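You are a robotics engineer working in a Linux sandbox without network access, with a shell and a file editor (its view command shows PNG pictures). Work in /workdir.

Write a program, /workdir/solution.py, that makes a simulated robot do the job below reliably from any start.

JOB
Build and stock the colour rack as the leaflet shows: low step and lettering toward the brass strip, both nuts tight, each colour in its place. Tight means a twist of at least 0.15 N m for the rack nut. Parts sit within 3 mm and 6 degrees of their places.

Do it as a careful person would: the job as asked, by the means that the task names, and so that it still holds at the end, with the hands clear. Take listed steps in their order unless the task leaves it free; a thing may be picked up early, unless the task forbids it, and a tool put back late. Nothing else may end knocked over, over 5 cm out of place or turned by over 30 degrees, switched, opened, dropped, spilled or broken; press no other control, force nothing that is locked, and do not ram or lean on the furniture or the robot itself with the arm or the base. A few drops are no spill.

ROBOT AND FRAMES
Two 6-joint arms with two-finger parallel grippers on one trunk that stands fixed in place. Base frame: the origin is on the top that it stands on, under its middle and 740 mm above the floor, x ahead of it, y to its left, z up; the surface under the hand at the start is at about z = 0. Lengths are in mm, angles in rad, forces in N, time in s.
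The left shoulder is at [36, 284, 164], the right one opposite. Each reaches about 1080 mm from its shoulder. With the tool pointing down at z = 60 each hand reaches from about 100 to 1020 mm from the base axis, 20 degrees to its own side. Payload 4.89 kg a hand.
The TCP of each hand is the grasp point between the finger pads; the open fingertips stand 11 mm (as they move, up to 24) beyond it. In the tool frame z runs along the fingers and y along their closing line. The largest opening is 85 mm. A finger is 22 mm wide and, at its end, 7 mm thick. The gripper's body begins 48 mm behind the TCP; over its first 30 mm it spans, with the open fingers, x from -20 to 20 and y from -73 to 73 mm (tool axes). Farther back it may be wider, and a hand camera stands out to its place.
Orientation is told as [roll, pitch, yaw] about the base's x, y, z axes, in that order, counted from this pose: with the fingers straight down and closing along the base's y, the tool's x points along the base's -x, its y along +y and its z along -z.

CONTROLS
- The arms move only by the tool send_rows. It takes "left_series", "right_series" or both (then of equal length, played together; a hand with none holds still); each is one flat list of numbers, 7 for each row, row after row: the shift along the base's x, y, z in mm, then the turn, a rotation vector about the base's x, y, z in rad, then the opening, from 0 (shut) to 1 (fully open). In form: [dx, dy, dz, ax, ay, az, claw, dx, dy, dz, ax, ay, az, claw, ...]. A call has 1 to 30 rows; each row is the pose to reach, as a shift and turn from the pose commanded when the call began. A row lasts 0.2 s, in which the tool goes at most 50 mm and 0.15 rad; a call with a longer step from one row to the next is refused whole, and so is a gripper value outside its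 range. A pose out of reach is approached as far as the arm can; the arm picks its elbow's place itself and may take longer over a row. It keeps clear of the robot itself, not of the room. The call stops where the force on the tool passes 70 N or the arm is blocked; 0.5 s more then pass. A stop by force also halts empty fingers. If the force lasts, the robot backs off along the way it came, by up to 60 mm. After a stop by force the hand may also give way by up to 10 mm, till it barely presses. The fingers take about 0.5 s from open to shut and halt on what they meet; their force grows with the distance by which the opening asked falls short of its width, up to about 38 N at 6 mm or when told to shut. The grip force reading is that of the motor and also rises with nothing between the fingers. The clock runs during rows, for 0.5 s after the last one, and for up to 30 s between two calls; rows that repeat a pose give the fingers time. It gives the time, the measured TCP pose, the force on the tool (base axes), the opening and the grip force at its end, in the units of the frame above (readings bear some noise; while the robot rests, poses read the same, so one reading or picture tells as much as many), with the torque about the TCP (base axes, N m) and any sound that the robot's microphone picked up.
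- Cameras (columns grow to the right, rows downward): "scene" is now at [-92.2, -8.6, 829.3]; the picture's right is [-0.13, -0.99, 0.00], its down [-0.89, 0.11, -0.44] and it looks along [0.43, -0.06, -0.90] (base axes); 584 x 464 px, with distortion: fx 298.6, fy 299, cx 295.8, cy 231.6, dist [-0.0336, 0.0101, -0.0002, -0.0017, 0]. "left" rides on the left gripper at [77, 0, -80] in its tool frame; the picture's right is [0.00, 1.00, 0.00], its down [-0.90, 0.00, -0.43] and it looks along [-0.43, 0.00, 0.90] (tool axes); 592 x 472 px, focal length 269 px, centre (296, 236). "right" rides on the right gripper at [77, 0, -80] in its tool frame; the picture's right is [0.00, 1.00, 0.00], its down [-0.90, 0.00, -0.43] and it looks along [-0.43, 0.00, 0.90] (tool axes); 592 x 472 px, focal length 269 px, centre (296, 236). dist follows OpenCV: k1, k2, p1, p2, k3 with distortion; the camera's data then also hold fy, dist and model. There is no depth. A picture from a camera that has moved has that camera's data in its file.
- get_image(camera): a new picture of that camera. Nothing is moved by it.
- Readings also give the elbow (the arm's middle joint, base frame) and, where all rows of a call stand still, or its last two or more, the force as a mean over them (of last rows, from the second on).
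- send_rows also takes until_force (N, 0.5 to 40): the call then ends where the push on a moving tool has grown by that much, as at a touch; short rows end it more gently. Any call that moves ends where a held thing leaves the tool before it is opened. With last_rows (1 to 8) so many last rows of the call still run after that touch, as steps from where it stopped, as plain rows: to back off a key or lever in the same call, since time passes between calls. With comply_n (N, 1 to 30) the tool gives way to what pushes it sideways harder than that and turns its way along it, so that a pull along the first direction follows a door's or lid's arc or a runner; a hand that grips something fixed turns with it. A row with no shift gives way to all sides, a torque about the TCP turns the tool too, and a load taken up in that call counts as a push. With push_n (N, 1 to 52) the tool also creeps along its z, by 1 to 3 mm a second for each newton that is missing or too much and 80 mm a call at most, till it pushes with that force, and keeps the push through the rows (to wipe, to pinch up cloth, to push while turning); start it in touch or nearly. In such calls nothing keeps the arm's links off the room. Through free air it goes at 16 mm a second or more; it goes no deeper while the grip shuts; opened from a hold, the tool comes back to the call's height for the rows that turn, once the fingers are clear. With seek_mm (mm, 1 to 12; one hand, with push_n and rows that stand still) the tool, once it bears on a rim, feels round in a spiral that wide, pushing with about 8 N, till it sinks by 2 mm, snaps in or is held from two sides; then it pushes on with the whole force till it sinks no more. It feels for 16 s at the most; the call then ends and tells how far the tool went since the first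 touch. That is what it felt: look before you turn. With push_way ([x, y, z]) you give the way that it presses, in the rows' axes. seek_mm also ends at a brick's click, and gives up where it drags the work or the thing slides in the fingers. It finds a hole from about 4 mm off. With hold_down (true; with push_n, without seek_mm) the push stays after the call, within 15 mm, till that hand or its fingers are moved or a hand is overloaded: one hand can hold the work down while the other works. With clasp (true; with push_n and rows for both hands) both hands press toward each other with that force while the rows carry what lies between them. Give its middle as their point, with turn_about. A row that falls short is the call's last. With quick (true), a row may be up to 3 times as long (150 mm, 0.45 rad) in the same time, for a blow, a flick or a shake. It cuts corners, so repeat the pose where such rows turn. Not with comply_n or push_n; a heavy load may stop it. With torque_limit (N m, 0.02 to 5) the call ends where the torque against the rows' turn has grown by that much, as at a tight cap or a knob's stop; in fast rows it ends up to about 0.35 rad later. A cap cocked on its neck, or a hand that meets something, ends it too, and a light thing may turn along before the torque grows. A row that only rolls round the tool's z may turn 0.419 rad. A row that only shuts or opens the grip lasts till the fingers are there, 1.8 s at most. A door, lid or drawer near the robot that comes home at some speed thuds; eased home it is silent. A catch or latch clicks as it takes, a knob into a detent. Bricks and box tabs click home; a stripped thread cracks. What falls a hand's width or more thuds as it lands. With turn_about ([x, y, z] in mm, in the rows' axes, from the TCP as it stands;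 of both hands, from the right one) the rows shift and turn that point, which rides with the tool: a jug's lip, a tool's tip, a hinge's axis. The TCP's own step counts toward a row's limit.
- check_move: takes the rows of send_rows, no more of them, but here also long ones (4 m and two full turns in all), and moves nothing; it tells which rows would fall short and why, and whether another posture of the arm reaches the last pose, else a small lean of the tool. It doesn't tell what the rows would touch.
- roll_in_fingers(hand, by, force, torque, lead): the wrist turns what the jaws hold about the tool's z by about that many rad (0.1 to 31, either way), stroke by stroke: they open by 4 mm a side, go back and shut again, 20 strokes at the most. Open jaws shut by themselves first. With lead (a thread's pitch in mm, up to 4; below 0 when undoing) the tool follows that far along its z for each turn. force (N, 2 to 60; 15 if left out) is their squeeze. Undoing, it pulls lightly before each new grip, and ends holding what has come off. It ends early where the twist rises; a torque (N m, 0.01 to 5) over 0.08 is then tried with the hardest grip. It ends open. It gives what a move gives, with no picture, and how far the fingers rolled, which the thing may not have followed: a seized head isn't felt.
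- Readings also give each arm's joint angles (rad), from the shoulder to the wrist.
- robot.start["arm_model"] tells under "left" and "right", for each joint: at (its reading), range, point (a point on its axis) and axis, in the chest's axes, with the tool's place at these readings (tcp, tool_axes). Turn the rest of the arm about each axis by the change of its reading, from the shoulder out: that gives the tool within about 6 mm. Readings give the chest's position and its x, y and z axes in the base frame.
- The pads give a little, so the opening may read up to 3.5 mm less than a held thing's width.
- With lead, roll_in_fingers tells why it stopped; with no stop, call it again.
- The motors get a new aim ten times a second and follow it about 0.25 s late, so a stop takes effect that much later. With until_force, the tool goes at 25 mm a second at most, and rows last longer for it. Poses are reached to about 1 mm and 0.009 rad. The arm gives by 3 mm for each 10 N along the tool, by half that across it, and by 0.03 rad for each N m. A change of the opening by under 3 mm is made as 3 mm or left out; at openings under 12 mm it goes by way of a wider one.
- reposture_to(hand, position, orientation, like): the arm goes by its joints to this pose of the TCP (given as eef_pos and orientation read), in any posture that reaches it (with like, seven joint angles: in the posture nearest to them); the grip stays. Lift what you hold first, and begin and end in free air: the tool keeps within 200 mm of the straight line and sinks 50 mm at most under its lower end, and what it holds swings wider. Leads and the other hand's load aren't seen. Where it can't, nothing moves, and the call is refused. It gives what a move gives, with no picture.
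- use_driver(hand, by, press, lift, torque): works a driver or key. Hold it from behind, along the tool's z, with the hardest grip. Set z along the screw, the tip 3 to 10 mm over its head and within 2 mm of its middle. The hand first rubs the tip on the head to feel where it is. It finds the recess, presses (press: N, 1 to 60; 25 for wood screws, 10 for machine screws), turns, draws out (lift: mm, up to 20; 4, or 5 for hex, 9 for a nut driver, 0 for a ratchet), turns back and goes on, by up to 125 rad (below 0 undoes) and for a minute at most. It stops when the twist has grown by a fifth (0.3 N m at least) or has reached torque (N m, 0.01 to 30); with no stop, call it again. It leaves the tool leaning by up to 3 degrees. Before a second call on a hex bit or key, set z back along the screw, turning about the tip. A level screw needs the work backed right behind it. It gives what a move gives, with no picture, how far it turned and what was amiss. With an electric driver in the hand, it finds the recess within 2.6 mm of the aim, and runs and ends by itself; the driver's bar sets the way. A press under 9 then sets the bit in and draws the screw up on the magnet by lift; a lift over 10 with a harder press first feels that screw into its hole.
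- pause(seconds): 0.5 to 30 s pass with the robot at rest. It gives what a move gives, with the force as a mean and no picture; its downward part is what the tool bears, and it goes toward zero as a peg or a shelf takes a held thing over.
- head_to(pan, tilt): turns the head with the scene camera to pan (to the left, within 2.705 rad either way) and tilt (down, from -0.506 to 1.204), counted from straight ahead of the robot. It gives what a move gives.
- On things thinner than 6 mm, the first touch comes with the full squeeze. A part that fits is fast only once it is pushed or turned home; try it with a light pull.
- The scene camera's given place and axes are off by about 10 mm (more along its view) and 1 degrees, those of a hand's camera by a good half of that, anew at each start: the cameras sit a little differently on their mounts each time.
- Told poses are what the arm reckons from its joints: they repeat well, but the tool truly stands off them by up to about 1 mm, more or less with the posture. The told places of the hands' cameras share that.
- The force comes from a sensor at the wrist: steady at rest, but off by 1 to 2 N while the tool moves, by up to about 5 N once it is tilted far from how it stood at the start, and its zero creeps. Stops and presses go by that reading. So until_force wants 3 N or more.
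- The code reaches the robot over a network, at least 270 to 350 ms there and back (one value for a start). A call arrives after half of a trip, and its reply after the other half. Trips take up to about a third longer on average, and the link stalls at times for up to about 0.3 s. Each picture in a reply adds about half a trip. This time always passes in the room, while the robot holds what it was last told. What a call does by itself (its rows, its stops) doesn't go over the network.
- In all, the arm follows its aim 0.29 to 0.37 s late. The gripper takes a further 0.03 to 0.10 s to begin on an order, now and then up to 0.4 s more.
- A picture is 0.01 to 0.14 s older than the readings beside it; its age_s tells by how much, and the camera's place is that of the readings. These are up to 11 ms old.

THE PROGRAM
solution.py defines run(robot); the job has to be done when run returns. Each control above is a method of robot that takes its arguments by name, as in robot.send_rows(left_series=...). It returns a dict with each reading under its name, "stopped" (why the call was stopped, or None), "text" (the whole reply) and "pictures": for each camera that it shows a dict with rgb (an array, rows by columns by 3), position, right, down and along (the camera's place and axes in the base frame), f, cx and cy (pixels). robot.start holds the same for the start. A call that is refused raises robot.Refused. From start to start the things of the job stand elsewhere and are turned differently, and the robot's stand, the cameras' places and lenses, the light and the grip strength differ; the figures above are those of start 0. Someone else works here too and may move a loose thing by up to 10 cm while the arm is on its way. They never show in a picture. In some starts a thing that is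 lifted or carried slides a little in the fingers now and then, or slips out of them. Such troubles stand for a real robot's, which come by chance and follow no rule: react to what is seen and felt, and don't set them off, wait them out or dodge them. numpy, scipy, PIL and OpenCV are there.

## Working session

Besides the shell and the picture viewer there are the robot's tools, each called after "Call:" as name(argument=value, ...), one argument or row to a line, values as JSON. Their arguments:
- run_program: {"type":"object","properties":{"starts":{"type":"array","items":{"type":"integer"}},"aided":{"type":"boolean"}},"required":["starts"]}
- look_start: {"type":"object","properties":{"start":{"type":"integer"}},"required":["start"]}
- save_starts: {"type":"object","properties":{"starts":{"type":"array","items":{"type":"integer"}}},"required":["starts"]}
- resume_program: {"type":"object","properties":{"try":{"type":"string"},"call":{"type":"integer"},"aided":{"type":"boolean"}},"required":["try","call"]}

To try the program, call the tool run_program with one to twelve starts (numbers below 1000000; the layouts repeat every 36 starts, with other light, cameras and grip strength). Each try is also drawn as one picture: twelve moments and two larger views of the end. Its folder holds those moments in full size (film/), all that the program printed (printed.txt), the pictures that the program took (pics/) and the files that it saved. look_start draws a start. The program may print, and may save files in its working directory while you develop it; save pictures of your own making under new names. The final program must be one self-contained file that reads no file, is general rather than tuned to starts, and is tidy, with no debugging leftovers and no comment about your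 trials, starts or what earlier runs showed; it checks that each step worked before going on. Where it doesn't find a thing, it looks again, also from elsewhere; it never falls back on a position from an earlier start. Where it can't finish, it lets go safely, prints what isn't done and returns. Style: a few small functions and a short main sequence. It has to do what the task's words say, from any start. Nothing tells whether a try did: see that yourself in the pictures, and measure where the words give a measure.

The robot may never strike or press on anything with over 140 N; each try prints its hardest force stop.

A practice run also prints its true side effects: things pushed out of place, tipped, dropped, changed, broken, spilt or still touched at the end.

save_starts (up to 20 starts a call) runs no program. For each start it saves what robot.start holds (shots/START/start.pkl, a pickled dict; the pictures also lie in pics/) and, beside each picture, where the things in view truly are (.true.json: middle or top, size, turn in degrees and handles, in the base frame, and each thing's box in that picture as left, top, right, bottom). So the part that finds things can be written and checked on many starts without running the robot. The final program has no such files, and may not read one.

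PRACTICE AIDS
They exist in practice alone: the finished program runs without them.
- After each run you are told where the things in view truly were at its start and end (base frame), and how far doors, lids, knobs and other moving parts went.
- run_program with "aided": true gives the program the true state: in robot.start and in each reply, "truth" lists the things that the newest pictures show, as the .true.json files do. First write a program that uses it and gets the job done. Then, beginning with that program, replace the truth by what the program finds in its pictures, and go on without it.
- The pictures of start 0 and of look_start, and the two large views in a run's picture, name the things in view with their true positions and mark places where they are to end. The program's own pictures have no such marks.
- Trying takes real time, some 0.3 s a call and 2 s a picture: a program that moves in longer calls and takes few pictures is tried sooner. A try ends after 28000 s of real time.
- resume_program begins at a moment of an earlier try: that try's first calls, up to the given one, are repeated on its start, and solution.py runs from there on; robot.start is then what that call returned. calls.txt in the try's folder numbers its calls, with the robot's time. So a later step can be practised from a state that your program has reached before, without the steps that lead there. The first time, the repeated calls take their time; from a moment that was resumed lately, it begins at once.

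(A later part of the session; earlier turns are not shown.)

```bash
cd /workdir; cat src/10_geometry.py src/20_parts.py src/30_vision.py
```

```text
"""Builds the colour rack and stocks it as its leaflet shows.

Lengths are in mm and angles in rad. A pose is a 4 x 4 matrix in the base frame. A hand's frame sits at its TCP,
with y along the closing line and z up while the fingers point down. The rack's frame sits under the middle of the
plinth, with x from the brass strip toward the back board.
"""
import colorsys
from contextlib import suppress
from dataclasses import dataclass, field
from itertools import product
from typing import Callable, Sequence

import cv2
import numpy as np
from scipy.optimize import least_squares, linear_sum_assignment
from scipy.spatial.transform import Rotation


class Trouble(Exception):
    """A step did not work."""


# ---------------------------------------------------------------- geometry

X, Y, Z, ROLL, PITCH, YAW = range(6)
UP = np.array([0., 0., 1.])


def frame(x=0., y=0., z=0., roll=0., pitch=0., yaw=0.):
    pose = np.eye(4)
    pose[:3, :3] = Rotation.from_euler('xyz', [roll, pitch, yaw]).as_matrix()
    pose[:3, 3] = x, y, z
    return pose


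def posed(axes, position):
    return np.block([[axes, np.reshape(position, (3, 1))], [0, 0, 0, 1]])


def coords(pose):
    return np.r_[pose[:3, 3], Rotation.from_matrix(pose[:3, :3]).as_euler('xyz')]


def inv(pose):
    return np.linalg.inv(pose)


def apply(pose, points):
    return np.asarray(points, float) @ pose[:3, :3].T + pose[:3, 3]


def raised(pose, height):
    return frame(z=height) @ pose


def withdrawn(hand, distance):
    """A hand's pose drawn back along its fingers."""
    return hand @ frame(z=distance)


def tilt(pose):
    return float(np.arccos(np.clip(pose[2, 2], -1, 1)))


def heading(pose):
    return float(np.arctan2(pose[1, 0], pose[0, 0]))


def level(pose, z=0.):
    return frame(*pose[:2, 3], z, yaw=heading(pose))


def wrap(angle):
    return (angle + np.pi) % (2 * np.pi) - np.pi


def unit(vectors):
    return vectors / np.maximum(np.linalg.norm(vectors, axis=-1, keepdims=True), 1e-9)


def gap(a, b):
    """Level distance between two poses."""
    return float(np.linalg.norm(a[:2, 3] - b[:2, 3]))


def ring(radius, z, count=24, x=0., y=0.):
    angles = np.linspace(0, 2 * np.pi, count, endpoint=False)
    return np.column_stack([x + radius * np.cos(angles), y + radius * np.sin(angles), np.full(count, z)])


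def corners(box):
    return np.array(list(product(*box)), float)


def skin(boxes, pitch=5.):
    """Points spread over the faces of boxes, each given as its ranges in x, y and z."""
    points = []
    for box in boxes:
        axes = [np.linspace(low, high, int(abs(high - low) / pitch) + 2) for low, high in box]
        grid = np.stack(np.meshgrid(*axes), -1).reshape(-1, 3)
        points.append(grid[((grid == [a[0] for a in axes]) | (grid == [a[-1] for a in axes])).any(1)])
    return np.vstack(points)


def clearance(boxes, pose, points):
    """The least distance of points from boxes that stand at a pose."""
    local = apply(inv(pose), points)
    ranges = np.array(boxes, float)
    local = local[((local > ranges[:, :, 0].min(0) - 40) & (local < ranges[:, :, 1].max(0) + 40)).all(1)]
    outside = np.maximum(np.maximum(ranges[:, None, :, 0] - local, local - ranges[:, None, :, 1]), 0)
    return float(np.sqrt((outside ** 2).sum(2).min(initial=40 ** 2)))


def hidden_by(box, eye, points, margin=1.):
    """Which points a box hides from an eye."""
    ends = (np.array(box).T + [[-margin], [margin]] - eye)[:, None] / (points - eye + 1e-9)
    enter, leave = ends.min(0).max(1), ends.max(0).min(1)
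    return (enter < np.minimum(leave, 1)) & (leave > 0)


def line(start, goal, stride=42.):
    """Poses along a straight line."""
    turn = Rotation.from_matrix(start[:3, :3].T @ goal[:3, :3]).as_rotvec()
    shift = goal[:3, 3] - start[:3, 3]
    count = int(max(np.linalg.norm(shift) / stride, np.linalg.norm(turn) / .13)) + 1
    return [posed(start[:3, :3] @ Rotation.from_rotvec(turn * share).as_matrix(), start[:3, 3] + shift * share)
            for share in np.arange(1, count + 1) / count]


# ---------------------------------------------------------------- shapes
# A shape gives, for an eye in its frame, groups of edge samples: a colour, the points, the way along the edge and
# the way out of the coloured area.

def edge(colour, start, end, out, pitch=5.):
    start, end = np.array(start, float), np.array(end, float)
    count = max(3, int(np.linalg.norm(end - start) / pitch))
    points = np.linspace(start, end, count + 2)[1:-1]
    return colour, points, np.tile(unit(end - start), (count, 1)), np.tile(out, (count, 1))


def rectangle(colour, xs, ys, z, pitch=6.):
    return ([edge(colour, (xs[0], y, z), (xs[1], y, z), (0, way, 0), pitch) for y, way in zip(ys, (-1, 1))]
            + [edge(colour, (x, ys[0], z), (x, ys[1], z), (way, 0, 0), pitch) for x, way in zip(xs, (-1, 1))])


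def circle(colour, radius, z, x=0., count=24):
    out = ring(1, 0, count)
    return colour, ring(radius, z, count, x), np.cross((0, 0, 1), out), out


def plate(colour, profile, half, eye):
    """The silhouette of an upright plate whose profile runs clockwise in x and z. A face that is seen nearly
    edge-on shows no colour and is left out."""
    points = np.insert(np.array(profile + profile[:1], float), 1, 0, axis=1)
    outs = np.cross(unit(np.diff(points, axis=0)), (0, 1, 0))
    facing = ((eye - points[:-1]) * outs).sum(1) > 0
    groups = []
    for start, end, out, rim in zip(points, points[1:], outs, facing):
        for way in np.array([(0, -1, 0), (0, 1, 0)]):
            face = eye @ way > half + .06 * np.linalg.norm(eye - (0, 0, 60))
            if face != rim:
                groups.append(edge(colour, start + half * way, end + half * way, out if face else way))
    for k in np.flatnonzero(facing != np.roll(facing, 1)):
        if np.cross(outs[k - 1], outs[k])[1] > 0:
            groups.append(edge(colour, points[k] - (0, half, 0), points[k] + (0, half, 0), outs[k - 1] + outs[k]))
    return groups


def lathe(colour, profile, eye, count=40):
    """The silhouette of a convex body that is round about z; its profile lists radii and heights."""
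    points = np.vstack([ring(radius, z, 40) for radius, z in profile])
    middle = points.mean(0)
    ahead, *across = np.linalg.svd([middle - eye])[2]
    flat = (points - eye) @ np.transpose(across) / ((points - eye) @ ahead)[:, None]
    hull = cv2.convexHull(np.float32(1000 * flat), returnPoints=False)[:, 0]
    hull = np.r_[hull, hull[0]]
    run = np.r_[0, np.cumsum(np.linalg.norm(np.diff(flat[hull], axis=0), axis=1))]
    steps = np.linspace(0, run[-1], count, endpoint=False)
    outline = np.column_stack([np.interp(steps, run, values) for values in points[hull].T])
    along = unit(np.roll(outline, -1, 0) - np.roll(outline, 1, 0))
    out = unit(np.cross(along, outline - eye))
    return colour, outline, along, out * np.sign(((outline - middle) * out).sum(1))[:, None]


def can_profile(radius, bottom, top, rim=1.1):
    return [(radius - rim, bottom), (radius - .3 * rim, bottom + .3 * rim), (radius, bottom + rim),
            (radius, top - rim), (radius - .3 * rim, top - .3 * rim), (radius - rim, top)]


def only(group, keep):
    return group[0], *(values[keep] for values in group[1:])


def moved_edges(groups, pose):
    return [(colour, apply(pose, points), along @ pose[:3, :3].T, out @ pose[:3, :3].T)
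            for colour, points, along, out in groups]


def edge_probes(groups, offset=3., stride=2):
    """Pairs of points just inside and just outside edges."""
    return [(colour, (points - offset * out)[::stride], (points + offset * out)[::stride])
            for colour, points, _, out in groups]


def plate_probes(colour, spots, beyond):
    """Pairs of points in a plate and in the air, beside it and beyond its profile."""
    inner = np.insert(np.array(spots, float), 1, 0, axis=1)
    return [(colour, inner, inner + shift) for shift in ((0, 14, 8), (0, -14, 8))] + [
        (colour, inner, np.insert(np.array(beyond, float), 1, 0, axis=1))]


def drum_probes(colour, radius, height):
    """Pairs of points in a cylinder and in the air round and above it."""
    return [(colour, ring(radius - 5, z, 8), ring(radius + 6, z, 8)) for z in (4, height - 4)] + [
        (colour, ring(5, height - 4, 8), ring(9, height + 12, 8))]


# ---------------------------------------------------------------- the parts

COLOURS = {'red': (356, .72), 'orange': (20, .78), 'green': (124, .56), 'blue': (226, .65),
           'black': (0, 0), 'beige': (31, .35), 'purple': (273, .66), 'yellow': (50, .83),
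           'gold': (43, .72), 'pink': (333, .42), 'silver': (215, .09), 'teal': (180, .8),
           'brass': (42, .78), 'rose': (350, .38), 'plum': (303, .24), 'mauve': (280, .1)}
SIDE_Y, POCKETS = 114., (75., 25., -25., -75.)
STEPS = (-52.5, 38.), (-5.5, 66.), (41.5, 94.)
FLOORS = 0, 18, 49, 77, 105     # the heights of the table, the plinth and the shelves
SIDE_PROFILE = [(-80, 16), (-80, 36), (-33, 36), (-33, 64), (14, 64), (14, 92), (61, 92), (61, 103), (68, 103),
                (68, 92), (73.2, 92), (73.2, 103), (80, 103), (80, 16), (52, 16), (52, 6.5), (-67, 6.5), (-67, 16)]
BOARD_HALF = [(114, 128), (120, 126.4), (124.4, 122), (126, 116), (126, 0), (117.6, 0), (117.6, 12), (110.4, 12),
              (110.4, 0)]
BOARD_PROFILE = [(-x, z) for x, z in reversed(BOARD_HALF)] + BOARD_HALF
BOTTLE_PROFILE = [(14, 0), (15, 1), (15, 27), (12.5, 34), (9, 36.5)]
BOTTLE_CAP = (-9, 9), (-9, 9), (37, 68)
LEANS = 0, .25, -.25, .45, -.45, .65
QUARTER = np.pi / 2
TIPPING = .65, .65 - QUARTER    # the farthest that a hand near the table leans toward its camera, and away from it
LYING_LEANS = *LEANS, TIPPING[1], QUARTER, -QUARTER
ALL_ROUND = np.arange(16) * np.pi / 8


def tip_depth(opening):
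    """How far the fingertips stand beyond the TCP."""
    return np.sqrt(57.15 ** 2 - (opening / 2 - 5.4) ** 2) - 32.4


class Hold:
    """A way to hold a part: the width between the pads, and the hand's pose in the part's frame. It is given by
    the pinch, the hand's frame moved to 6 mm from the fingertips. Only from a final hold is a part set in the rack."""

    def __init__(self, width, pinch, cost=0., final=True):
        self.width, self.pose, self.cost = width, pinch @ frame(z=tip_depth(width) - 6), cost
        self.final = final and tilt(self.pose) < 1


def pinch(tips, x=0., yaw=0., lean=0.):
    """The pinch on an upright part that has the fingertips at a height."""
    return frame(x, 0, tips + 11 * abs(np.sin(lean)) + 6 * np.cos(lean), pitch=-lean, yaw=yaw)


def round_holds(width, tips, height):
    """Holds on a container: upright, lying, on its head, and from end to end."""
    return ([Hold(width, pinch(tips, lean=lean)) for lean in LYING_LEANS]
            + [Hold(width, frame(z=height, pitch=np.pi) @ pinch(tips, lean=lean)) for lean in TIPPING if width == 30]
            + [Hold(height, frame(z=height / 2, roll=roll), 1) for roll in (QUARTER, -QUARTER)])


def edge_hold(yaw, lean):
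    """A hold on both ends of a side's top step, which can be taken while the side lies flat."""
    back = np.sign(lean) * (11 * np.cos(lean) + 6 * abs(np.sin(lean)) - 2)
    return Hold(66, frame(47, 0, 75, yaw=yaw) @ frame(-back, pitch=-lean), 9)


@dataclass(eq=False)
class Kind:
    """What is known of a kind of part."""
    name: str
    shape: Callable
    probes: list
    boxes: list
    holds: Sequence = ()
    turns: Sequence = (0.,)             # the yaws at which it may lie and look different
    symmetry: Sequence = (0.,)          # the yaws at which it looks the same
    entry: float = 6.                   # how far above its place it first meets the rack
    play: Sequence = (2, 2, 0, 0, 0, 0)     # how far it may sit off its place, in each coordinate
    rest: float = 0.                    # the height of its frame before it is picked up
    stand: Sequence = ()                # boxes round the stand that it is taken from
    rolls: Sequence = (0.,)             # the rolls at which it may come to lie when it falls
    underside: Sequence = ()            # its probes when it lies upside down
    twins: Sequence = ()                # poses in its own frame at which it looks nearly the same
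    lidded: bool = False                # whether only the seam of a lid tells its top from its bottom

    def __post_init__(self):
        self.round, self.top = len(self.turns) == 1, self.boxes[-1][2][1]
        self.points = skin(self.boxes) if not self.round else np.vstack(
            [ring(xs[1], z, 16) for xs, _, zs in self.boxes for z in np.linspace(*zs, 8)])
        self.middle, self.size = (self.points.min(0) + self.points.max(0)) / 2, np.ptp(self.points, axis=0)
        self.stand_points = skin(self.stand) if self.stand else np.zeros((0, 3))


def plinth_edges(eye):
    slots = [group for y in (-SIDE_Y, SIDE_Y) for group in rectangle('dark', (-64.8, 56.8), (y - 3.8, y + 3.8), 18)]
    return slots + rectangle('brass', (-87, -79), (-90, 90), 18, 9.)


def pocket_edges(eye):
    return [circle('dark', 15.8, 11, x) for x in POCKETS]


def shelf_edges(eye):
    colour, z, pockets = ('light', 11, pocket_edges(eye)) if eye[2] > 5 else ('mauve', 0, [])
    holes = [circle('dark', 3.3, z, x, 8) for x in (-SIDE_Y, SIDE_Y)]
    rims = [rim for rim in rectangle(colour, (-126, 126), (-22, 22), z, 12.) if (eye - rim[1][0]) @ rim[3][0] < 0]
    return pockets + holes + rims


def nut_edges(eye):
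    hull = lathe('brass', [(7, 0)] + can_profile(11.1, 4.1, 13.1, .2), eye)
    holes = [circle('dark', 2.7, z, count=16) for z, way in ((0, -1), (13.1, 1)) if way * unit(eye)[2] > .5]
    return [only(hull, abs(hull[1][:, 2] - 2) > 1.7)] + holes


def container(colour, name, height, tips):
    return Kind(f'{colour} {name}', lambda eye: [lathe(colour, can_profile(15, 0, height), eye)],
                drum_probes(colour, 15, height), [((-15, 15), (-15, 15), (0, height))], round_holds(30, tips, height),
                symmetry=ALL_ROUND, rolls=(0, QUARTER), lidded=True)


def bottle(colour):
    def edges(eye):
        body = lathe(colour, BOTTLE_PROFILE, eye)
        return [only(body, ~hidden_by(BOTTLE_CAP, eye, body[1]))] + [circle(colour, 6.6, 68)] * int(eye[2] > 100)

    return Kind(f'{colour} bottle', edges, drum_probes(colour, 15, 28), [((-15, 15), (-15, 15), (0, 35)), BOTTLE_CAP],
                round_holds(17.5, 42, 68), symmetry=ALL_ROUND, rolls=(0, QUARTER))


PLINTH = Kind('plinth', plinth_edges, edge_probes(plinth_edges(None)), [((-90, 90), (-135, 135), (0, 18))],
              turns=np.arange(-.5, .5, .03))
SIDE = Kind('side', lambda eye: plate('rose', SIDE_PROFILE, 3, eye),
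            plate_probes('rose', [(-74, 30), (-45, 30), (-27, 58), (2, 58), (20, 86), (48, 86), (75, 86), (75, 58)],
                         [(-88, 30), (-45, 44), (-41, 58), (2, 72), (6, 86), (48, 102), (88, 86), (88, 58)]),
            [((-80, -33), (-3, 3), (6, 45)), ((-33, 14), (-3, 3), (6, 73)), ((14, 80), (-3, 3), (6, 103)),
             ((35, 40), (-3, 3), (103, 117))],
< truncated lines 344-385 >
    pad, tip = opening / 2, -tip_depth(opening)
    finger = [((-11, 11), (pad, pad + 7.5), (tip, tip + 6)), ((-11, 11), (pad, pad + 13.5), (tip + 6, tip + 40)),
              ((-16, 16), (pad, pad + 33), (tip + 40, 50)), ((-20, 20), (0, max(67, pad + 33)), (50, 95))]
    mirrored = [(xs, (-ys[1], -ys[0]), zs) for xs, ys, zs in finger]
    return finger + mirrored + [((-99, 55), (-18, 18), (82, 125)), ((-48, 48), (-48, 48), (98, 300))]


def lowest(boxes, pose):
    return min(apply(pose, corners(box))[:, 2].min() for box in boxes)


def finger_edges(eye):
    return [group for y in (-43.1, 43.1) for group in (edge('dark', (-8, y, -11), (8, y, -11), (0, 0, -1), 2.),
                                                       edge('dark', (11.2, y, -7), (11.2, y, 24), (1, 0, 0), 3.))]


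# ---------------------------------------------------------------- seeing

MOUNT = np.array([[0, .90345, .4287, -76.9], [1, 0, 0, 0], [0, .4287, -.90345, 80.1], [0, 0, 0, 1]])
SHADES = {'dark': (-.3, -.5, -.2), 'light': (.3, .5, .2), 'ink': (-.1, -.5, -.4), 'black': (-.3, -.5, -.2),
          'silver': (-1.7, .3, 2.2), 'rose': (.6, -1.5, .9), 'mauve': (1.5, -4, 2.5)}


def weights(colour):
    """The mix of red, green and blue that sets a colour off from grey."""
    if colour in SHADES:
        return np.float32(SHADES[colour])
    rgb = np.array(colorsys.hsv_to_rgb(COLOURS[colour][0] / 360, COLOURS[colour][1], 1))
    return np.float32(unit(rgb - rgb.mean()) * 1.5)


def likeness(rgb, colour):
    """How much each pixel looks like a colour, from 0 to 1."""
    hue, saturation, value = cv2.split(cv2.cvtColor(np.float32(rgb), cv2.COLOR_RGB2HSV))
    if colour == 'black':
        return np.clip((.55 - value) / .25, 0, 1) * (saturation < .3)
    wanted, strength = COLOURS[colour]
    off = ((hue - wanted + 180) % 360 - 180) / (9 + 2 / strength)
    return np.exp(-off ** 2) * np.interp(saturation / strength, (.3, .75, 1.4, 2.2), (0, 1, 1, 0)).astype(np.float32)


class View:
    """A picture from a hand's camera, with the camera's corrected pose."""

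    def __init__(self, picture, arm):
        self.arm, self.opening = arm, arm.opening
        axes = np.column_stack([picture[key] for key in ('right', 'down', 'along')])
        self.told = posed(Rotation.from_matrix(axes).as_matrix(), picture['position'])
        self.focal, self.centre = picture['f'], np.array([picture['cx'], picture['cy']]) - .5
        self.rgb = np.asarray(picture['rgb'], np.float32)
        self.hidden = np.zeros(self.rgb.shape[:2], np.uint8)
        pixels = self.rgb[:270:3, ::3].reshape(-1, 3)
        self.rgb /= np.median(pixels[np.ptp(pixels, axis=1) < .25 * pixels.max(1)], axis=0) + 1

    @property
    def hand(self):
        return self.arm.frame_error @ self.told @ inv(MOUNT)

    @property
    def camera(self):
        return self.arm.frame_error @ self.told @ self.arm.mount_error

    def project(self, points, camera=None):
        local = apply(inv(self.camera if camera is None else camera), points)
        return local[..., :2] / np.maximum(local[..., 2:], 1) * self.focal + self.centre

    def shows(self, points):
        return (sample(np.float32(self.hidden), self.project(points)[None]) == 0).all()

    def distance(self, points):
        return np.linalg.norm(points - self.camera[:3, 3])

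    def hide(self, points):
        """Leave out the part of the picture that a convex body covers."""
        hull = cv2.convexHull(np.clip(self.project(points), -3000, 3000).round().astype(np.int32))
        cv2.fillConvexPoly(self.hidden, hull, 1)
        cv2.polylines(self.hidden, [hull], True, 1, 3)

    def hide_hand(self, other=None):
        """Leave out the fingers of the hand that took the picture, or of the other arm."""
        pose, opening = (other.pose, other.opening) if other else (self.hand, self.opening)
        for box in hand_boxes(opening)[:-2]:
            self.hide(apply(pose, corners(box)))
        return self

    def cue(self, colour, strict=False):
        """One number for each pixel, higher on things of that colour; NaN where the picture is hidden."""
        if strict and colour in COLOURS:
            image = likeness(cv2.blur(self.rgb, (3, 3)), colour)
        else:
            image = self.rgb @ weights(colour) * (4 if strict else 1)
        image[self.hidden > 0] = np.nan
        return image


def sample(image, pixels):
    return cv2.remap(image, np.float32(pixels), None, cv2.INTER_LINEAR, borderValue=(np.nan,) * 4)


class Map:
    """What several views show on level planes round a pose."""

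    def __init__(self, views, around, span, step=3.):
        self.views, self.around, self.step, self.rays = views, around, step, {}
        self.axes = [np.arange(-half, half + 1, step) for half in span]

    def layer(self, images, z):
        """The images as they fall on the plane at height z, the nearer views counting more."""
        grid = np.stack(np.meshgrid(*self.axes, z, indexing='ij'), -1)[:, :, 0]
        total = count = 0
        for view, image in zip(self.views, images):
            to_camera = inv(view.camera) @ self.around
            x, y, depth = cv2.split(cv2.transform(np.float32(grid), to_camera[:3]))
            scale = np.float32(view.focal) / np.maximum(depth, 1)
            values = sample(image, cv2.merge([x * scale, y * scale]) + np.float32(view.centre))
            weight = np.isfinite(values) / (x * x + y * y + depth * depth)
            total, count = total + cv2.patchNaNs(values, 0) * weight, count + weight
        return np.float32(total / np.where(count > 1e-6, count, np.nan))

    def search(self, probes, turns=(0.,), count=1):
        """The poses at which a part's probes show best, each with a score of up to 1. A probe is a colour, points
        that should have it, and as many points nearby that should not."""
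        margin = int(max(np.linalg.norm(outer[:, :2], axis=1).max() for _, _, outer in probes) / self.step) + 3
        rows, columns = map(len, self.axes)
        layers = {}
        for colour in {probe[0] for probe in probes}:
            images = [view.cue(colour, strict=True) for view in self.views]
            for z in {z for probe in probes if probe[0] == colour for z in np.vstack(probe[1:])[:, 2].round()}:
                layers[colour, z] = np.pad(self.layer(images, z), margin, constant_values=np.nan)

        def window(colour, point):
            i, j = (point[:2] / self.step).round().astype(int) + margin
            return layers[colour, point[2].round()][i:i + rows, j:j + columns]

        best, best_turn = np.full((rows, columns), -1.), np.zeros((rows, columns))
        for turn in turns:
            score = sum(np.clip(cv2.patchNaNs(window(colour, a) - window(colour, b), 0), -1, 1)
                        for colour, *pairs in probes for a, b in zip(*apply(frame(yaw=turn), pairs)))
            score /= sum(len(probe[1]) for probe in probes)
            best_turn[score > best] = turn
            best = np.maximum(best, score)
        found = []
        for _ in range(count):
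            i, j = np.unravel_index(best.argmax(), best.shape)
            x, y = self.axes[0][i], self.axes[1][j]
            found.append((self.around @ frame(x, y, yaw=best_turn[i, j]), best[i, j]))
            best[np.hypot(*np.meshgrid(self.axes[0] - x, self.axes[1] - y, indexing='ij')) < 28] = -1
        return found


class Scatter:
    """A search for a part in any attitude: random poses, of which the best are varied round after round."""

    def __init__(self, views, kind, probes, rolls):
        self.views, self.kind, self.probes, self.rolls = views, kind, probes, rolls
        self.random = np.random.default_rng(0)
        self.images = {colour: [view.cue(colour, strict=True) for view in views]
                       for colour in {probe[0] for probe in probes}}

    def score(self, turns, middles):
        """How well the part's probes show at each pose, up to 1."""
        total = 0
        for colour, *pairs in self.probes:
            pairs = [(points - self.kind.middle) @ turns.transpose(0, 2, 1) + middles[:, None] for points in pairs]
            for view, image in zip(self.views, self.images[colour]):
                inner, outer = (sample(image, view.project(points)) for points in pairs)
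                total += np.nan_to_num(np.clip(inner - outer, -1, 1)).sum(1)
        return total / len(self.views) / sum(len(probe[1]) for probe in self.probes)

    def throw(self, around, span, count=20000, keep=150):
        """The best of many poses in which the part rests on the table or at a height of the rack."""
        turns = Rotation.from_euler('xz', np.column_stack([self.random.choice(self.rolls, count),
                                                           self.random.uniform(0, 2 * np.pi, count)])).as_matrix()
        heights = self.random.choice((0, 0, *FLOORS), count) + abs(turns[:, 2]) @ self.kind.size / 2
        middles = np.column_stack([around[:2, 3] + self.random.uniform(-1, 1, (count, 2)) * span, heights])
        best = np.argsort(-self.score(turns, middles))[:keep]
        return turns[best], middles[best]

    def search(self, around, span, count=10):
        throws = [self.throw(around, span) for _ in range(int(np.prod(span) / 2e4) + 1)]
        turns, middles = map(np.concatenate, zip(*throws))
        scores = self.score(turns, middles)
        for reach in np.geomspace(12, 1, 60):
            spins = self.random.normal(0, 1.5 * reach / self.kind.size.max(), middles.shape)
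            shifts = self.random.normal(0, reach / 2, middles.shape)
            new = Rotation.from_rotvec(spins).as_matrix() @ turns, middles + shifts
            better = (fresh := self.score(*new)) > scores
            turns[better], middles[better], scores[better] = new[0][better], new[1][better], fresh[better]
        found = []
        while len(found) < count and scores.max() > 0:
            best = scores.argmax()
            pose = posed(turns[best], middles[best])
            found.append((pose @ frame(*-self.kind.middle), scores[best]))
            scores[(np.linalg.norm(middles - middles[best], axis=1) < 12) & (turns[:, :, 2] @ pose[:3, 2] > .85)] = 0
        return found


def match(view, shape, pose, reach):
    """For the shape's edge points in view: each point, the pixel at which an edge crosses its normal, that normal,
    and whether the edge is distinct."""
    offsets = np.arange(-reach - 1.5, reach + 1.6, .5)
    groups = shape(apply(inv(pose), view.camera[:3, 3]))
    images = {colour: view.cue(colour) for colour in {group[0] for group in groups}}
    parts = [[np.zeros((0, 3)), np.zeros((0, 2)), np.zeros((0, 2)), np.zeros(0, bool)]]
    for colour, points, along, out in groups:
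        pixels = view.project(apply(pose, points))
        tangents = unit(view.project(apply(pose, points + along)) - pixels)
        normals = tangents[:, ::-1] * [1, -1]
        normals *= np.sign(((view.project(apply(pose, points + out)) - pixels) * normals).sum(1))[:, None]
        lines = pixels[:, None] + offsets[:, None] * normals[:, None]
        profile = np.mean([sample(images[colour], lines + k * tangents[:, None]) for k in (-1, 0, 1)], 0)
        shown = np.isfinite(profile).all(1)
        profile = np.nan_to_num(profile)
        fall = profile[:, :-4] + profile[:, 1:-3] - profile[:, 3:-1] - profile[:, 4:]
        peak = 1 + (fall * (1 - .3 * (offsets[2:-2] / reach) ** 2))[:, 1:-1].argmax(1)
        before, best, after = [fall[np.arange(len(fall)), peak + k] for k in (-1, 0, 1)]
        fine = np.clip(.5 * (after - before) / np.maximum(2 * best - before - after, 1e-6), -1, 1)
        hits = pixels + (offsets[2:-2][peak] + .5 * fine)[:, None] * normals
        parts.append([values[shown] for values in (points, hits, normals, best > .07)])
    return [np.concatenate(column) for column in zip(*parts)]


def misfit(view, matched, pose, camera=None):
    points, hits, normals, distinct = matched
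    return ((view.project(apply(pose, points), camera) - hits) * normals).sum(1) * distinct


def agreement(views, shape, pose):
    """The share of a shape's edges in view that the pictures show where the pose puts them."""
    matches = [match(view, shape, pose, 2) for view in views]
    agree = np.concatenate([(abs(misfit(view, matched, pose)) < 1) & matched[3]
                            for view, matched in zip(views, matches)])
    return agree.sum() / max(len(agree), 16)


def refine(views, shape, pose, slack=(5, 5, 0, 0, 0, .1), reaches=(6, 3, 2)):
    """Fit a shape's edges to pictures; slack is how far the pose may be off in each of its own six coordinates."""
    free = np.flatnonzero(slack)
    scale, step = np.eye(6)[:, free] * np.array(slack)[free], np.zeros(len(free))

    def moved(values):
        return pose @ frame(*scale @ values)

    def errors(values, matches, usual):
        off = np.concatenate([misfit(view, matched, moved(values)) for view, matched in zip(views, matches)])
        return np.r_[np.sign(off) * usual * np.sqrt(np.log1p((off / usual) ** 2)), values]

    for reach in reaches:
        matches = [match(view, shape, moved(step), reach) for view in views]
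        step = least_squares(errors, step, max_nfev=15, args=(matches, .2 * reach)).x
    return moved(step)


def spot_plinth(view, around, span, turn):
    """The plinth's pose as one view shows it, with a camera that may sit well off its told place."""
    found = [Map([view], raised(around, z), span).search(PLINTH.probes, np.arange(-turn, turn, .03))[0]
             for z in range(-28, 29, 7)]
    return refine([view], plinth_edges, max(found, key=lambda item: item[1])[0], (5, 5, 5, .03, .03, .1))


def calibrate(arm, views, plinth):
    """Find how the camera truly sits on the hand from views of the plinth and the open fingers. Gives the
    plinth's pose."""
    sightings = [(view, plinth_edges, spot_plinth(view, plinth, (140, 170), .09)) for view in views]
    start, plinth = arm.mount_error, frame(*plinth[:2, 3], yaw=coords(plinth)[YAW])
    scale, values = np.array([8, 8, 8, .012, .012, .012, 20, 20, 1, .1]), np.zeros(10)

    def unpack(values):
        full = values * scale
        return start @ frame(*full[:6]), plinth @ frame(*full[6:9], yaw=full[9])

    def errors(values):
        mount, pose = unpack(values)
        return np.concatenate([misfit(view, matched, pose if shape is plinth_edges else view.hand,
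                                      arm.frame_error @ view.told @ mount)
                               for (view, shape, _), matched in zip(sightings, matches)] + [.5 * values])

    for loss, reach in ('soft_l1', 2), ('soft_l1', 5), ('cauchy', 2), ('cauchy', 2):
        matches = [match(*sighting, reach) for sighting in sightings]
        values = least_squares(errors, values, loss=loss, f_scale=.4).x
        arm.mount_error, pose = unpack(values)
        sightings = [(view, plinth_edges, pose) for view in views] + [(view, finger_edges, view.hand) for view in views]
    return pose
```

```bash
cd /workdir; sed -n 210,262p src/20_parts.py; cat src/40_world.py
```

```text
SIDE = Kind('side', lambda eye: plate('rose', SIDE_PROFILE, 3, eye),
            plate_probes('rose', [(-74, 30), (-45, 30), (-27, 58), (2, 58), (20, 86), (48, 86), (75, 86), (75, 58)],
                         [(-88, 30), (-45, 44), (-41, 58), (2, 72), (6, 86), (48, 102), (88, 86), (88, 58)]),
            [((-80, -33), (-3, 3), (6, 45)), ((-33, 14), (-3, 3), (6, 73)), ((14, 80), (-3, 3), (6, 103)),
             ((35, 40), (-3, 3), (103, 117))],
            [Hold(6, pinch(56, 22)), Hold(6, pinch(56, 22, np.pi), 1)]
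            + [edge_hold(yaw, lean) for yaw in (QUARTER, -QUARTER) for lean in TIPPING],
            turns=np.arange(-np.pi, np.pi, .06), entry=10, play=(2, 2, 1, .01, .01, .02),
            stand=[((-84, 82), (-20, 20), (0, 16))], rolls=(0, QUARTER, -QUARTER))
SHELF = Kind('shelf', shelf_edges, edge_probes(pocket_edges(None), 4.), [((-126, 126), (-22, 22), (0, 11))],
             [Hold(44, pinch(1.8, x, lean=lean), abs(x) / 40, lean < .3) for x in (0, -40, 40) for lean in LEANS]
             + [Hold(18.4, pinch(6.2, x, QUARTER), abs(x) / 40 + 3) for x in (0, -50, 50)]
             + [Hold(44, face @ pinch(1.5, x, lean=lean), 1, lean < .3) for x in (-20, 20) for lean in TIPPING
                for face in (frame(), frame(z=11, roll=np.pi))],
             turns=np.arange(-QUARTER, QUARTER, .05), symmetry=(0, np.pi), entry=25, play=(2, 2, 1, .01, .01, .02),
             underside=edge_probes(rectangle('mauve', (-126, 126), (-22, 22), 0, 10.), 7., 1),
             twins=[frame(x) for x in (-100, -50, 50, 100)])
BOARD = Kind('back board', lambda eye: plate('plum', BOARD_PROFILE, 2, eye),
             plate_probes('plum', list(product((-119, 119), (40, 80))) + list(product(range(-100, 101, 40), [121])),
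                          list(product((-135, 135), (40, 80))) + list(product(range(-100, 101, 40), [138]))),
             [((-126, 126), (-2, 2), (0, 128))], [Hold(4, pinch(94, yaw=yaw)) for yaw in (0, np.pi)],
             turns=np.arange(-np.pi, 0, .04), entry=30, play=(2, 0, 1, .04, .01, .02), rest=5,
             stand=[((-80, 80), (-31, 31), (-5, 2)), ((-80, 80), (-14, 14), (2, 20))])
NUT = Kind('nut', nut_edges, drum_probes('brass', 11.1, 13), [((-11.5, 11.5), (-11.5, 11.5), (0, 13))],
           [Hold(22.6, pinch(3.5)), Hold(22.6, pinch(8), 5)]
           + [Hold(22.6, pinch(1, -1.5 * np.sign(lean), lean=lean), final=False) for lean in LYING_LEANS[1:]]
           + [Hold(22.6, frame(z=13, pitch=np.pi) @ pinch(1, -1.5 * np.sign(lean), lean=lean)) for lean in TIPPING],
           symmetry=ALL_ROUND, entry=14, rolls=(0, QUARTER, np.pi), twins=[frame(z=z, pitch=np.pi) for z in (13, 17)])
ROWS = [{colour: container(colour, 'pot', 26, 9) for colour in ('gold', 'pink', 'silver', 'teal')},
        {colour: container(colour, 'jar', 42, 18) for colour in ('black', 'beige', 'purple', 'yellow')},
        {colour: bottle(colour) for colour in ('red', 'orange', 'green', 'blue')}]

# The discs of the leaflet's plan, by row and from left to right, in a frame on the table under the plan's middle.
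DISCS = np.array([[(9. * row, 19.1 * column, 42.4 + 15.4 * row) for column in (1.5, .5, -.5, -1.5)]
                  for row in (-1, 0, 1)])
LEAN = frame(pitch=-np.pi / 3)
BACKDROP = [((-24 + 15 * k, 140), (-112, 314), (26 * k, 26 * k + 26)) for k in range(11)] + [
    ((183, 190), (-800, 800), (0, 600))]


def plan_edges(eye):
    return [group for disc in DISCS.reshape(-1, 3) for group in moved_edges([circle('ink', 6, 0, count=10)],
                                                                            frame(*disc) @ LEAN)]


def hand_boxes(opening):
    """Pads, finger links, palm, camera and body of a hand."""
    pad, tip = opening / 2, -tip_depth(opening)
    finger = [((-11, 11), (pad, pad + 7.5), (tip, tip + 6)), ((-11, 11), (pad, pad + 13.5), (tip + 6, tip + 40)),
              ((-16, 16), (pad, pad + 33), (tip + 40, 50)), ((-20, 20), (0, max(67, pad + 33)), (50, 95))]
    mirrored = [(xs, (-ys[1], -ys[0]), zs) for xs, ys, zs in finger]
    return finger + mirrored + [((-99, 55), (-18, 18), (82, 125)), ((-48, 48), (-48, 48), (98, 300))]

# ---------------------------------------------------------------- what stands where

TABLE, TABLE_SPAN = frame(300, -150), (350, 690)
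HANGING = [frame(320, 0, 290, pitch=QUARTER, yaw=yaw) for yaw in (-QUARTER, QUARTER)]   # a shelf between the arms


def face_forward(views, pose):
    """The board's pose with the lettering on its -y face, as the view that sees a face best tells it."""
    def squareness(view):
        eye = apply(inv(pose), view.camera[:3, 3]) - (0, 0, 114)
        return view.shows(apply(pose, [(0, 0, 114)])) * abs(eye[1]) / (eye @ eye)

    view = max(views, key=squareness)
    side = np.sign(apply(inv(pose), view.camera[:3, 3])[1])
    strips = (apply(pose, skin([((-90, 90), (2 * side, 2 * side), zs)], 2.)) for zs in ((109, 119), (75, 85)))
    band, plain = (sample(view.cue('light'), view.project(strip)[None]) for strip in strips)
    lettered = np.nanpercentile(band, 85) > 1.4 * np.nanpercentile(plain, 85)
    return pose if lettered == (side < 0) else pose @ frame(yaw=np.pi)


def seam(view, pose, top):
    """How clearly a view shows a dark line round a container where its lid would end."""
    x, y, _ = apply(inv(pose), view.camera[:3, 3])
    angles, heights = np.meshgrid(np.arctan2(y, x) + np.linspace(-.7, .7, 21), top - np.arange(4.5, 12.5, .25))
    spots = apply(pose, np.stack([15 * np.cos(angles), 15 * np.sin(angles), heights], -1))
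    shade = np.log(sample(view.cue('light'), view.project(spots)) + .05)
    dips = np.minimum(shade[:-10], shade[10:]) - shade[5:-5]
    return np.median(np.nan_to_num(dips), 1).max() * (np.hypot(x, y) > 30)


def lid_up(views, part):
    """A container's pose with its z toward the lid. One that stands is taken to be upright unless it clearly is
    not."""
    def evidence(pose):
        return (1 + .6 * pose[2, 2]) * sum(seam(view, pose, part.kind.top) for view in views) + .015 * pose[2, 2]

    return max(part.pose, part.pose @ frame(z=part.kind.top, pitch=np.pi), key=evidence)


@dataclass(eq=False)
class Part:
    kind: Kind
    place: np.ndarray = None    # its pose in the finished rack
    supports: Sequence = ()     # the parts that it then rests on
    pose: np.ndarray = None     # where it was last seen
    home: np.ndarray = None     # where it last stood on the table or in its stand
    installed: bool = False
    knocked: bool = False       # whether it has moved by itself and needs a closer look
    attempts: int = 0           # how often a hand has come for it
    tried: list = field(default_factory=list)   # the grasps on it that have been taken or found out of reach
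    misses: list = field(default_factory=list)  # where it seemed to be and could not be gripped

    @property
    def middle(self):
        return apply(self.pose, self.kind.middle)

    @property
    def points(self):
        return apply(self.pose, self.kind.points)

    @property
    def standing(self):
        return tilt(self.pose) < .1 and abs(self.pose[2, 3] - self.kind.rest) < 2

    def seen_in(self, views):
        """The four nearest of the views that have the part in their picture."""
        middle = self.middle[None]
        return sorted((view for view in views if view.shows(middle)), key=lambda view: view.distance(middle))[:4]

    @property
    def doubt(self):
        """How often it could not be gripped where it now seems to be."""
        return sum(np.linalg.norm(self.middle - miss) < 25 for miss in self.misses)

    def note(self, pose):
        self.pose = pose
        if self.standing:
            self.home = pose

    def swap(self, other):
        """Change roles with a loose part of the same kind."""
        self.pose, other.pose = other.pose, self.pose
        self.home, other.home = other.home, self.home
        self.tried, other.tried = other.tried, self.tried

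    def settle(self):
        """Make the pose lie exactly flat, and on a floor, where it nearly does."""
        middle, axes, size = self.middle, self.pose[:3, :3], self.kind.size
        if self.kind.round:
            axes = axes @ frame(yaw=np.arctan2(axes[2, 1], axes[2, 0]))[:3, :3]
        k = abs(axes[2]).argmax()
        if np.delete(abs(axes[2]) * size, k).sum() < min(6, size.max() / 6):
            axes = Rotation.from_rotvec(np.cross(axes[:, k] * np.sign(axes[2, k]), UP)).as_matrix() @ axes
            floors = self.kind.rest + self.kind.middle[2], *np.add(FLOORS, size[k] / 2)
            middle[2] = next((z for z in floors if abs(z - middle[2]) < 2.5), middle[2])
        self.pose = posed(axes, middle) @ frame(*-self.kind.middle)


class World:
    """The parts, in the leaflet's order, and the fixed things round them."""

    def __init__(self):
        self.plinth = Part(PLINTH, np.eye(4), installed=True)
        self.sides = [Part(SIDE, frame(4, y, 2), [self.plinth]) for y in (SIDE_Y, -SIDE_Y)]
        self.shelves = [Part(SHELF, frame(x, 0, z, yaw=np.pi / 2), self.sides) for x, z in STEPS]
        self.nuts = [Part(NUT, frame(STEPS[2][0], side.place[1, 3], 105), [side]) for side in self.sides]
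        self.board = Part(BOARD, frame(74.6, 0, 75, yaw=-np.pi / 2), self.sides)
        self.stock = []
        self.backdrop = np.zeros((0, 3))
        self.spots = []     # places on the table from which parts have been taken

    @property
    def parts(self):
        return self.sides + self.shelves + self.nuts + [self.board] + self.stock

    @property
    def known(self):
        return [part for part in [self.plinth] + self.parts if part.pose is not None]

    @property
    def rack(self):
        return [part for part in self.known if part.installed]

    @property
    def solids(self):
        """Each part, or None for a stand, with its pose and its boxes."""
        stands = [(None, part.home, part.kind.stand) for part in self.parts if part.home is not None]
        return [(part, part.pose, part.kind.boxes) for part in self.known] + [stand for stand in stands if stand[2]]

    def clashes(self, part):
        """Whether the core of a part lies in another thing."""
        core = part.middle + .4 * (part.points - part.middle) + 3 * UP
        return any(clearance(boxes, pose, core) < .5 for other, pose, boxes in self.solids
                   if other not in (part, *part.supports))

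    def obstacles(self, but=None):
        parts = [part.points for part in self.known if part is not but]
        stands = [apply(part.home, part.kind.stand_points) for part in self.parts if part.home is not None]
        return np.vstack([self.backdrop] + parts + stands)

    def target(self, part):
        """The pose in which a part sits on its supports as they now stand."""
        nominal = self.plinth.pose @ part.place
        contacts = np.array([part.place[:3, 3]] * len(part.supports))
        if len(contacts) == 2:
            contacts[:, 1] = SIDE_Y, -SIDE_Y
        shifts = np.array([apply(inv(self.plinth.pose) @ support.pose @ inv(support.place), point) - point
                           for support, point in zip(part.supports, contacts)])
        turn = (shifts[-1, 0] - shifts[0, 0]) / (2 * SIDE_Y)
        return frame(*self.plinth.pose[:3, :2] @ shifts.mean(0)[:2]) @ nominal @ frame(yaw=turn)

    def sits(self, part, loose=0.):
        """Whether a part is in its place, or at most `loose` above it."""
        error = inv(self.target(part)) @ part.pose
        x, y, z = apply(error, part.kind.middle) - part.kind.middle
        turn = min(abs(wrap(heading(error) - same)) for same in part.kind.symmetry) * (not part.kind.round)
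        return np.linalg.norm((x, y, z - np.clip(z, 0, loose))) < 3 and max(tilt(error), turn) < .1

    @property
    def splay(self):
        """How much farther apart the sides' studs stand than the notches of the board."""
        return gap(*map(self.target, self.nuts)) - 2 * SIDE_Y

    def free(self, part, poses):
        """Those of some poses at which a part would have room."""
        points = self.obstacles(but=part)
        return [pose for pose in poses if clearance(part.kind.boxes, pose, points) > 12]

    def shape(self, parts, about):
        """The edges of several parts in one frame, without those that other parts hide."""
        poses = {part: inv(about) @ part.pose for part in parts}
        screens = [(part, inv(pose) @ about, boxes) for part, pose, boxes in self.solids if gap(pose, about) < 350]

        def edges(eye):
            groups = []
            for part in parts:
                own = moved_edges(part.kind.shape(apply(inv(poses[part]), eye)), poses[part])
                points = np.vstack([group[1] for group in own])
                hidden = np.zeros(len(points), bool)
                for other, into, boxes in screens:
                    for box in boxes if other is not part else ():
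                        hidden |= hidden_by(box, apply(into, eye), apply(into, points))
                shown = np.split(~hidden, np.cumsum([len(group[1]) for group in own]))
                groups += [only(group, keep) for group, keep in zip(own, shown) if keep.any()]
            return groups
        return edges

    def fit(self, views, parts, slack, about=None, reaches=(6, 3, 2)):
        """Move parts as one until their edges match the pictures. Gives the share of edges that then agree."""
        about = parts[0].pose if about is None else about
        shape = self.shape(parts, about)
        fitted = refine(views, shape, about, slack, reaches)
        for part in parts:
            part.pose = fitted @ inv(about) @ part.pose
        return agreement(views, shape, fitted)

    def fit_rack(self, views, least, guess=None):
        """Fit the rack as it stands so far, if that share of its edges then agrees. Gives whether it did."""
        before = self.plinth.pose
        shape = self.shape([part for part in self.rack if not part.kind.round], before)
        fitted = refine(views, shape, before if guess is None else guess, (3, 3, 1, 0, 0, .02))
        if agreement(views, shape, fitted) < least:
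            return False
        for part in self.rack:
            part.pose = fitted @ inv(before) @ part.pose
        return True

    def find_rack(self, views):
        """Fit the rack where it was, or else search round there. Gives whether it was found."""
        if self.fit_rack(views, .5):
            return True
        guesses = Map(views, self.plinth.pose, (130, 130)).search(PLINTH.probes, PLINTH.turns, 3)
        return any(self.fit_rack(views, .6, guess) for guess, _ in guesses)

    def fit_level(self, views, part, reaches=(6, 3, 2)):
        """Fit a loose part whose height and attitude are known."""
        turn = 0 if part.kind.round and tilt(part.pose) < .1 else .1
        return self.fit(views, [part], (5, 5, 0, 0, 0, turn), frame(*part.middle), reaches)

    def fit_loose(self, views, part, reaches=(8, 4, 2)):
        """Fit a loose part that may stand or lie in any way."""
        if part.standing:
            slack = (5, 5, 0, .03 * (part.kind is BOARD), 0, .1 * (not part.kind.round))
            return self.fit(views, [part], slack, reaches=(6, 4, 2))
        slack = (5, 5, 5, .2, .2, .2 * (not part.kind.round))
        self.fit(views, [part], slack, part.pose @ frame(*part.kind.middle), reaches)
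        part.settle()
        return self.fit_level(views, part, (2,))

    def fit_twins(self, views, part):
        """Fit a loose part as it is thought to lie and in each way that looks nearly the same, and keep the best."""
        found = []
        for part.pose in [part.pose] + [part.pose @ twin for twin in part.kind.twins]:
            found.append((self.fit_loose(views, part, (6, 3, 2)), part.pose))
        part.note(max(found, key=lambda item: item[0])[1])

    def fit_held(self, views, part, hand):
        """Fit a part between the fingers: near where it was gripped and, failing that, as if it had slid."""
        gripped = inv(hand) @ part.pose
        slack = (1, .3, 1, 0, 0, 0) if part.kind.round else (3, .3 * (part.kind is SHELF), 3, 0, .03, 0)
        found = [(self.fit(views, [part], slack, hand, (4, 2) if part.kind.round else (10, 5, 2, 2)), part.pose)]
        doubt = .3 if part.kind.round else .15
        for x, z, pitch in product((-5, 0, 5), (0, -6, -12), (-.15, 0, .15)) if found[0][0] < .6 else ():
            part.pose = hand @ frame(x, 0, z, pitch=pitch) @ gripped
            found.append((self.fit(views, [part], (4, 0, 4, 0, .1, 0), hand, (8, 4, 2)) - doubt, part.pose))
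        agree, part.pose = max(found, key=lambda item: item[0])
        return agree

    def find(self, views, part, around=TABLE, span=TABLE_SPAN, least=.05, fallen=False):
        """Search pictures for a part, anywhere but where the others are. Gives whether it was found."""
        kind, last, found = part.kind, (part.pose, part.home), []
        chart, guesses = Map(views, frame(*around[:2, 3], kind.rest), span, 4.), []
        for turns in np.array_split(kind.turns, 2 if kind is SIDE else 1):
            guesses += chart.search(kind.probes, turns, 8)
        for probes, rolls in ((kind.probes, kind.rolls), (kind.underside, (np.pi,))) if fallen else ():
            guesses += Scatter(views, kind, probes, rolls).search(around, span) if probes else []
        for pose, score in guesses + [(self.target(part), .4)] * fallen:
            part.home = last[1]
            part.note(pose)
            if score > .1 and (near := part.seen_in(views)) and not self.clashes(part):
                agree = self.fit_loose(near, part)
                if score * agree > least and (part.standing or agree > .55) and not self.clashes(part):
                    found.append((score * agree * .6 ** part.doubt, part.pose))
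        part.pose, part.home = last
        if found:
            _, pose = max(found, key=lambda item: item[0])
            part.note(face_forward(views, pose) if kind is BOARD else pose)
        return bool(found)

    def review(self, views, but=None):
        """Look again for the loose parts and the stock that the views should show and do not."""
        for part in (part for part in self.known if part is not but and (part in self.stock or not part.installed)):
            last, near = part.pose, [view for view in part.seen_in(views) if view.distance(part.middle) < 520]
            agree = self.fit_level(near, part, (3, 2)) if len(near) > 1 else 1
            part.pose = last
            if agree < .45 and self.find(views, part, frame(*part.middle), (140, 140), .3, fallen=True):
                part.installed = part.installed and self.sits(part)
                part.knocked = not part.installed

    def read_leaflet(self, views):
        """Find the leaflet behind the plinth and read from its plan which colour goes where."""
        probes = [('ink', DISCS.reshape(-1, 3), DISCS.reshape(-1, 3) + (0, way * 9.55, 0)) for way in (-1, 1)]
        (rough, _), = Map(views, self.plinth.pose @ frame(160), (70, 150), 2.).search(probes, np.arange(-.3, .31, .1))
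        fitted = (refine(views, plan_edges, rough @ frame(x, 19.1 * columns), (3, 3, 0, 0, 0, .1), (4, 2))
                  for x, columns in product((-5, 0, 5), (-1, 0, 1)))
        leaflet = max(fitted, key=lambda pose: agreement(views, plan_edges, pose))
        if agreement(views, plan_edges, leaflet) < .93:
            return False
        self.backdrop = apply(leaflet, skin(BACKDROP, 14.))
        for shelf, kinds, discs in reversed(list(zip(self.shelves, ROWS, DISCS))):
            spots = apply(leaflet, discs[:, None] + apply(LEAN, ring(4.2, 0, 12)))
            rgb = np.nanmedian(np.hstack([sample(view.rgb, view.project(spots)) for view in views]), 1)
            fits = np.array([likeness(rgb[None], colour)[0] for colour in kinds])
            for kind, column in zip(kinds.values(), linear_sum_assignment(-fits)[1]):
                self.stock.append(Part(kind, shelf.place @ frame(POCKETS[column], 0, 5, yaw=-np.pi / 2), [shelf]))
        return True
```

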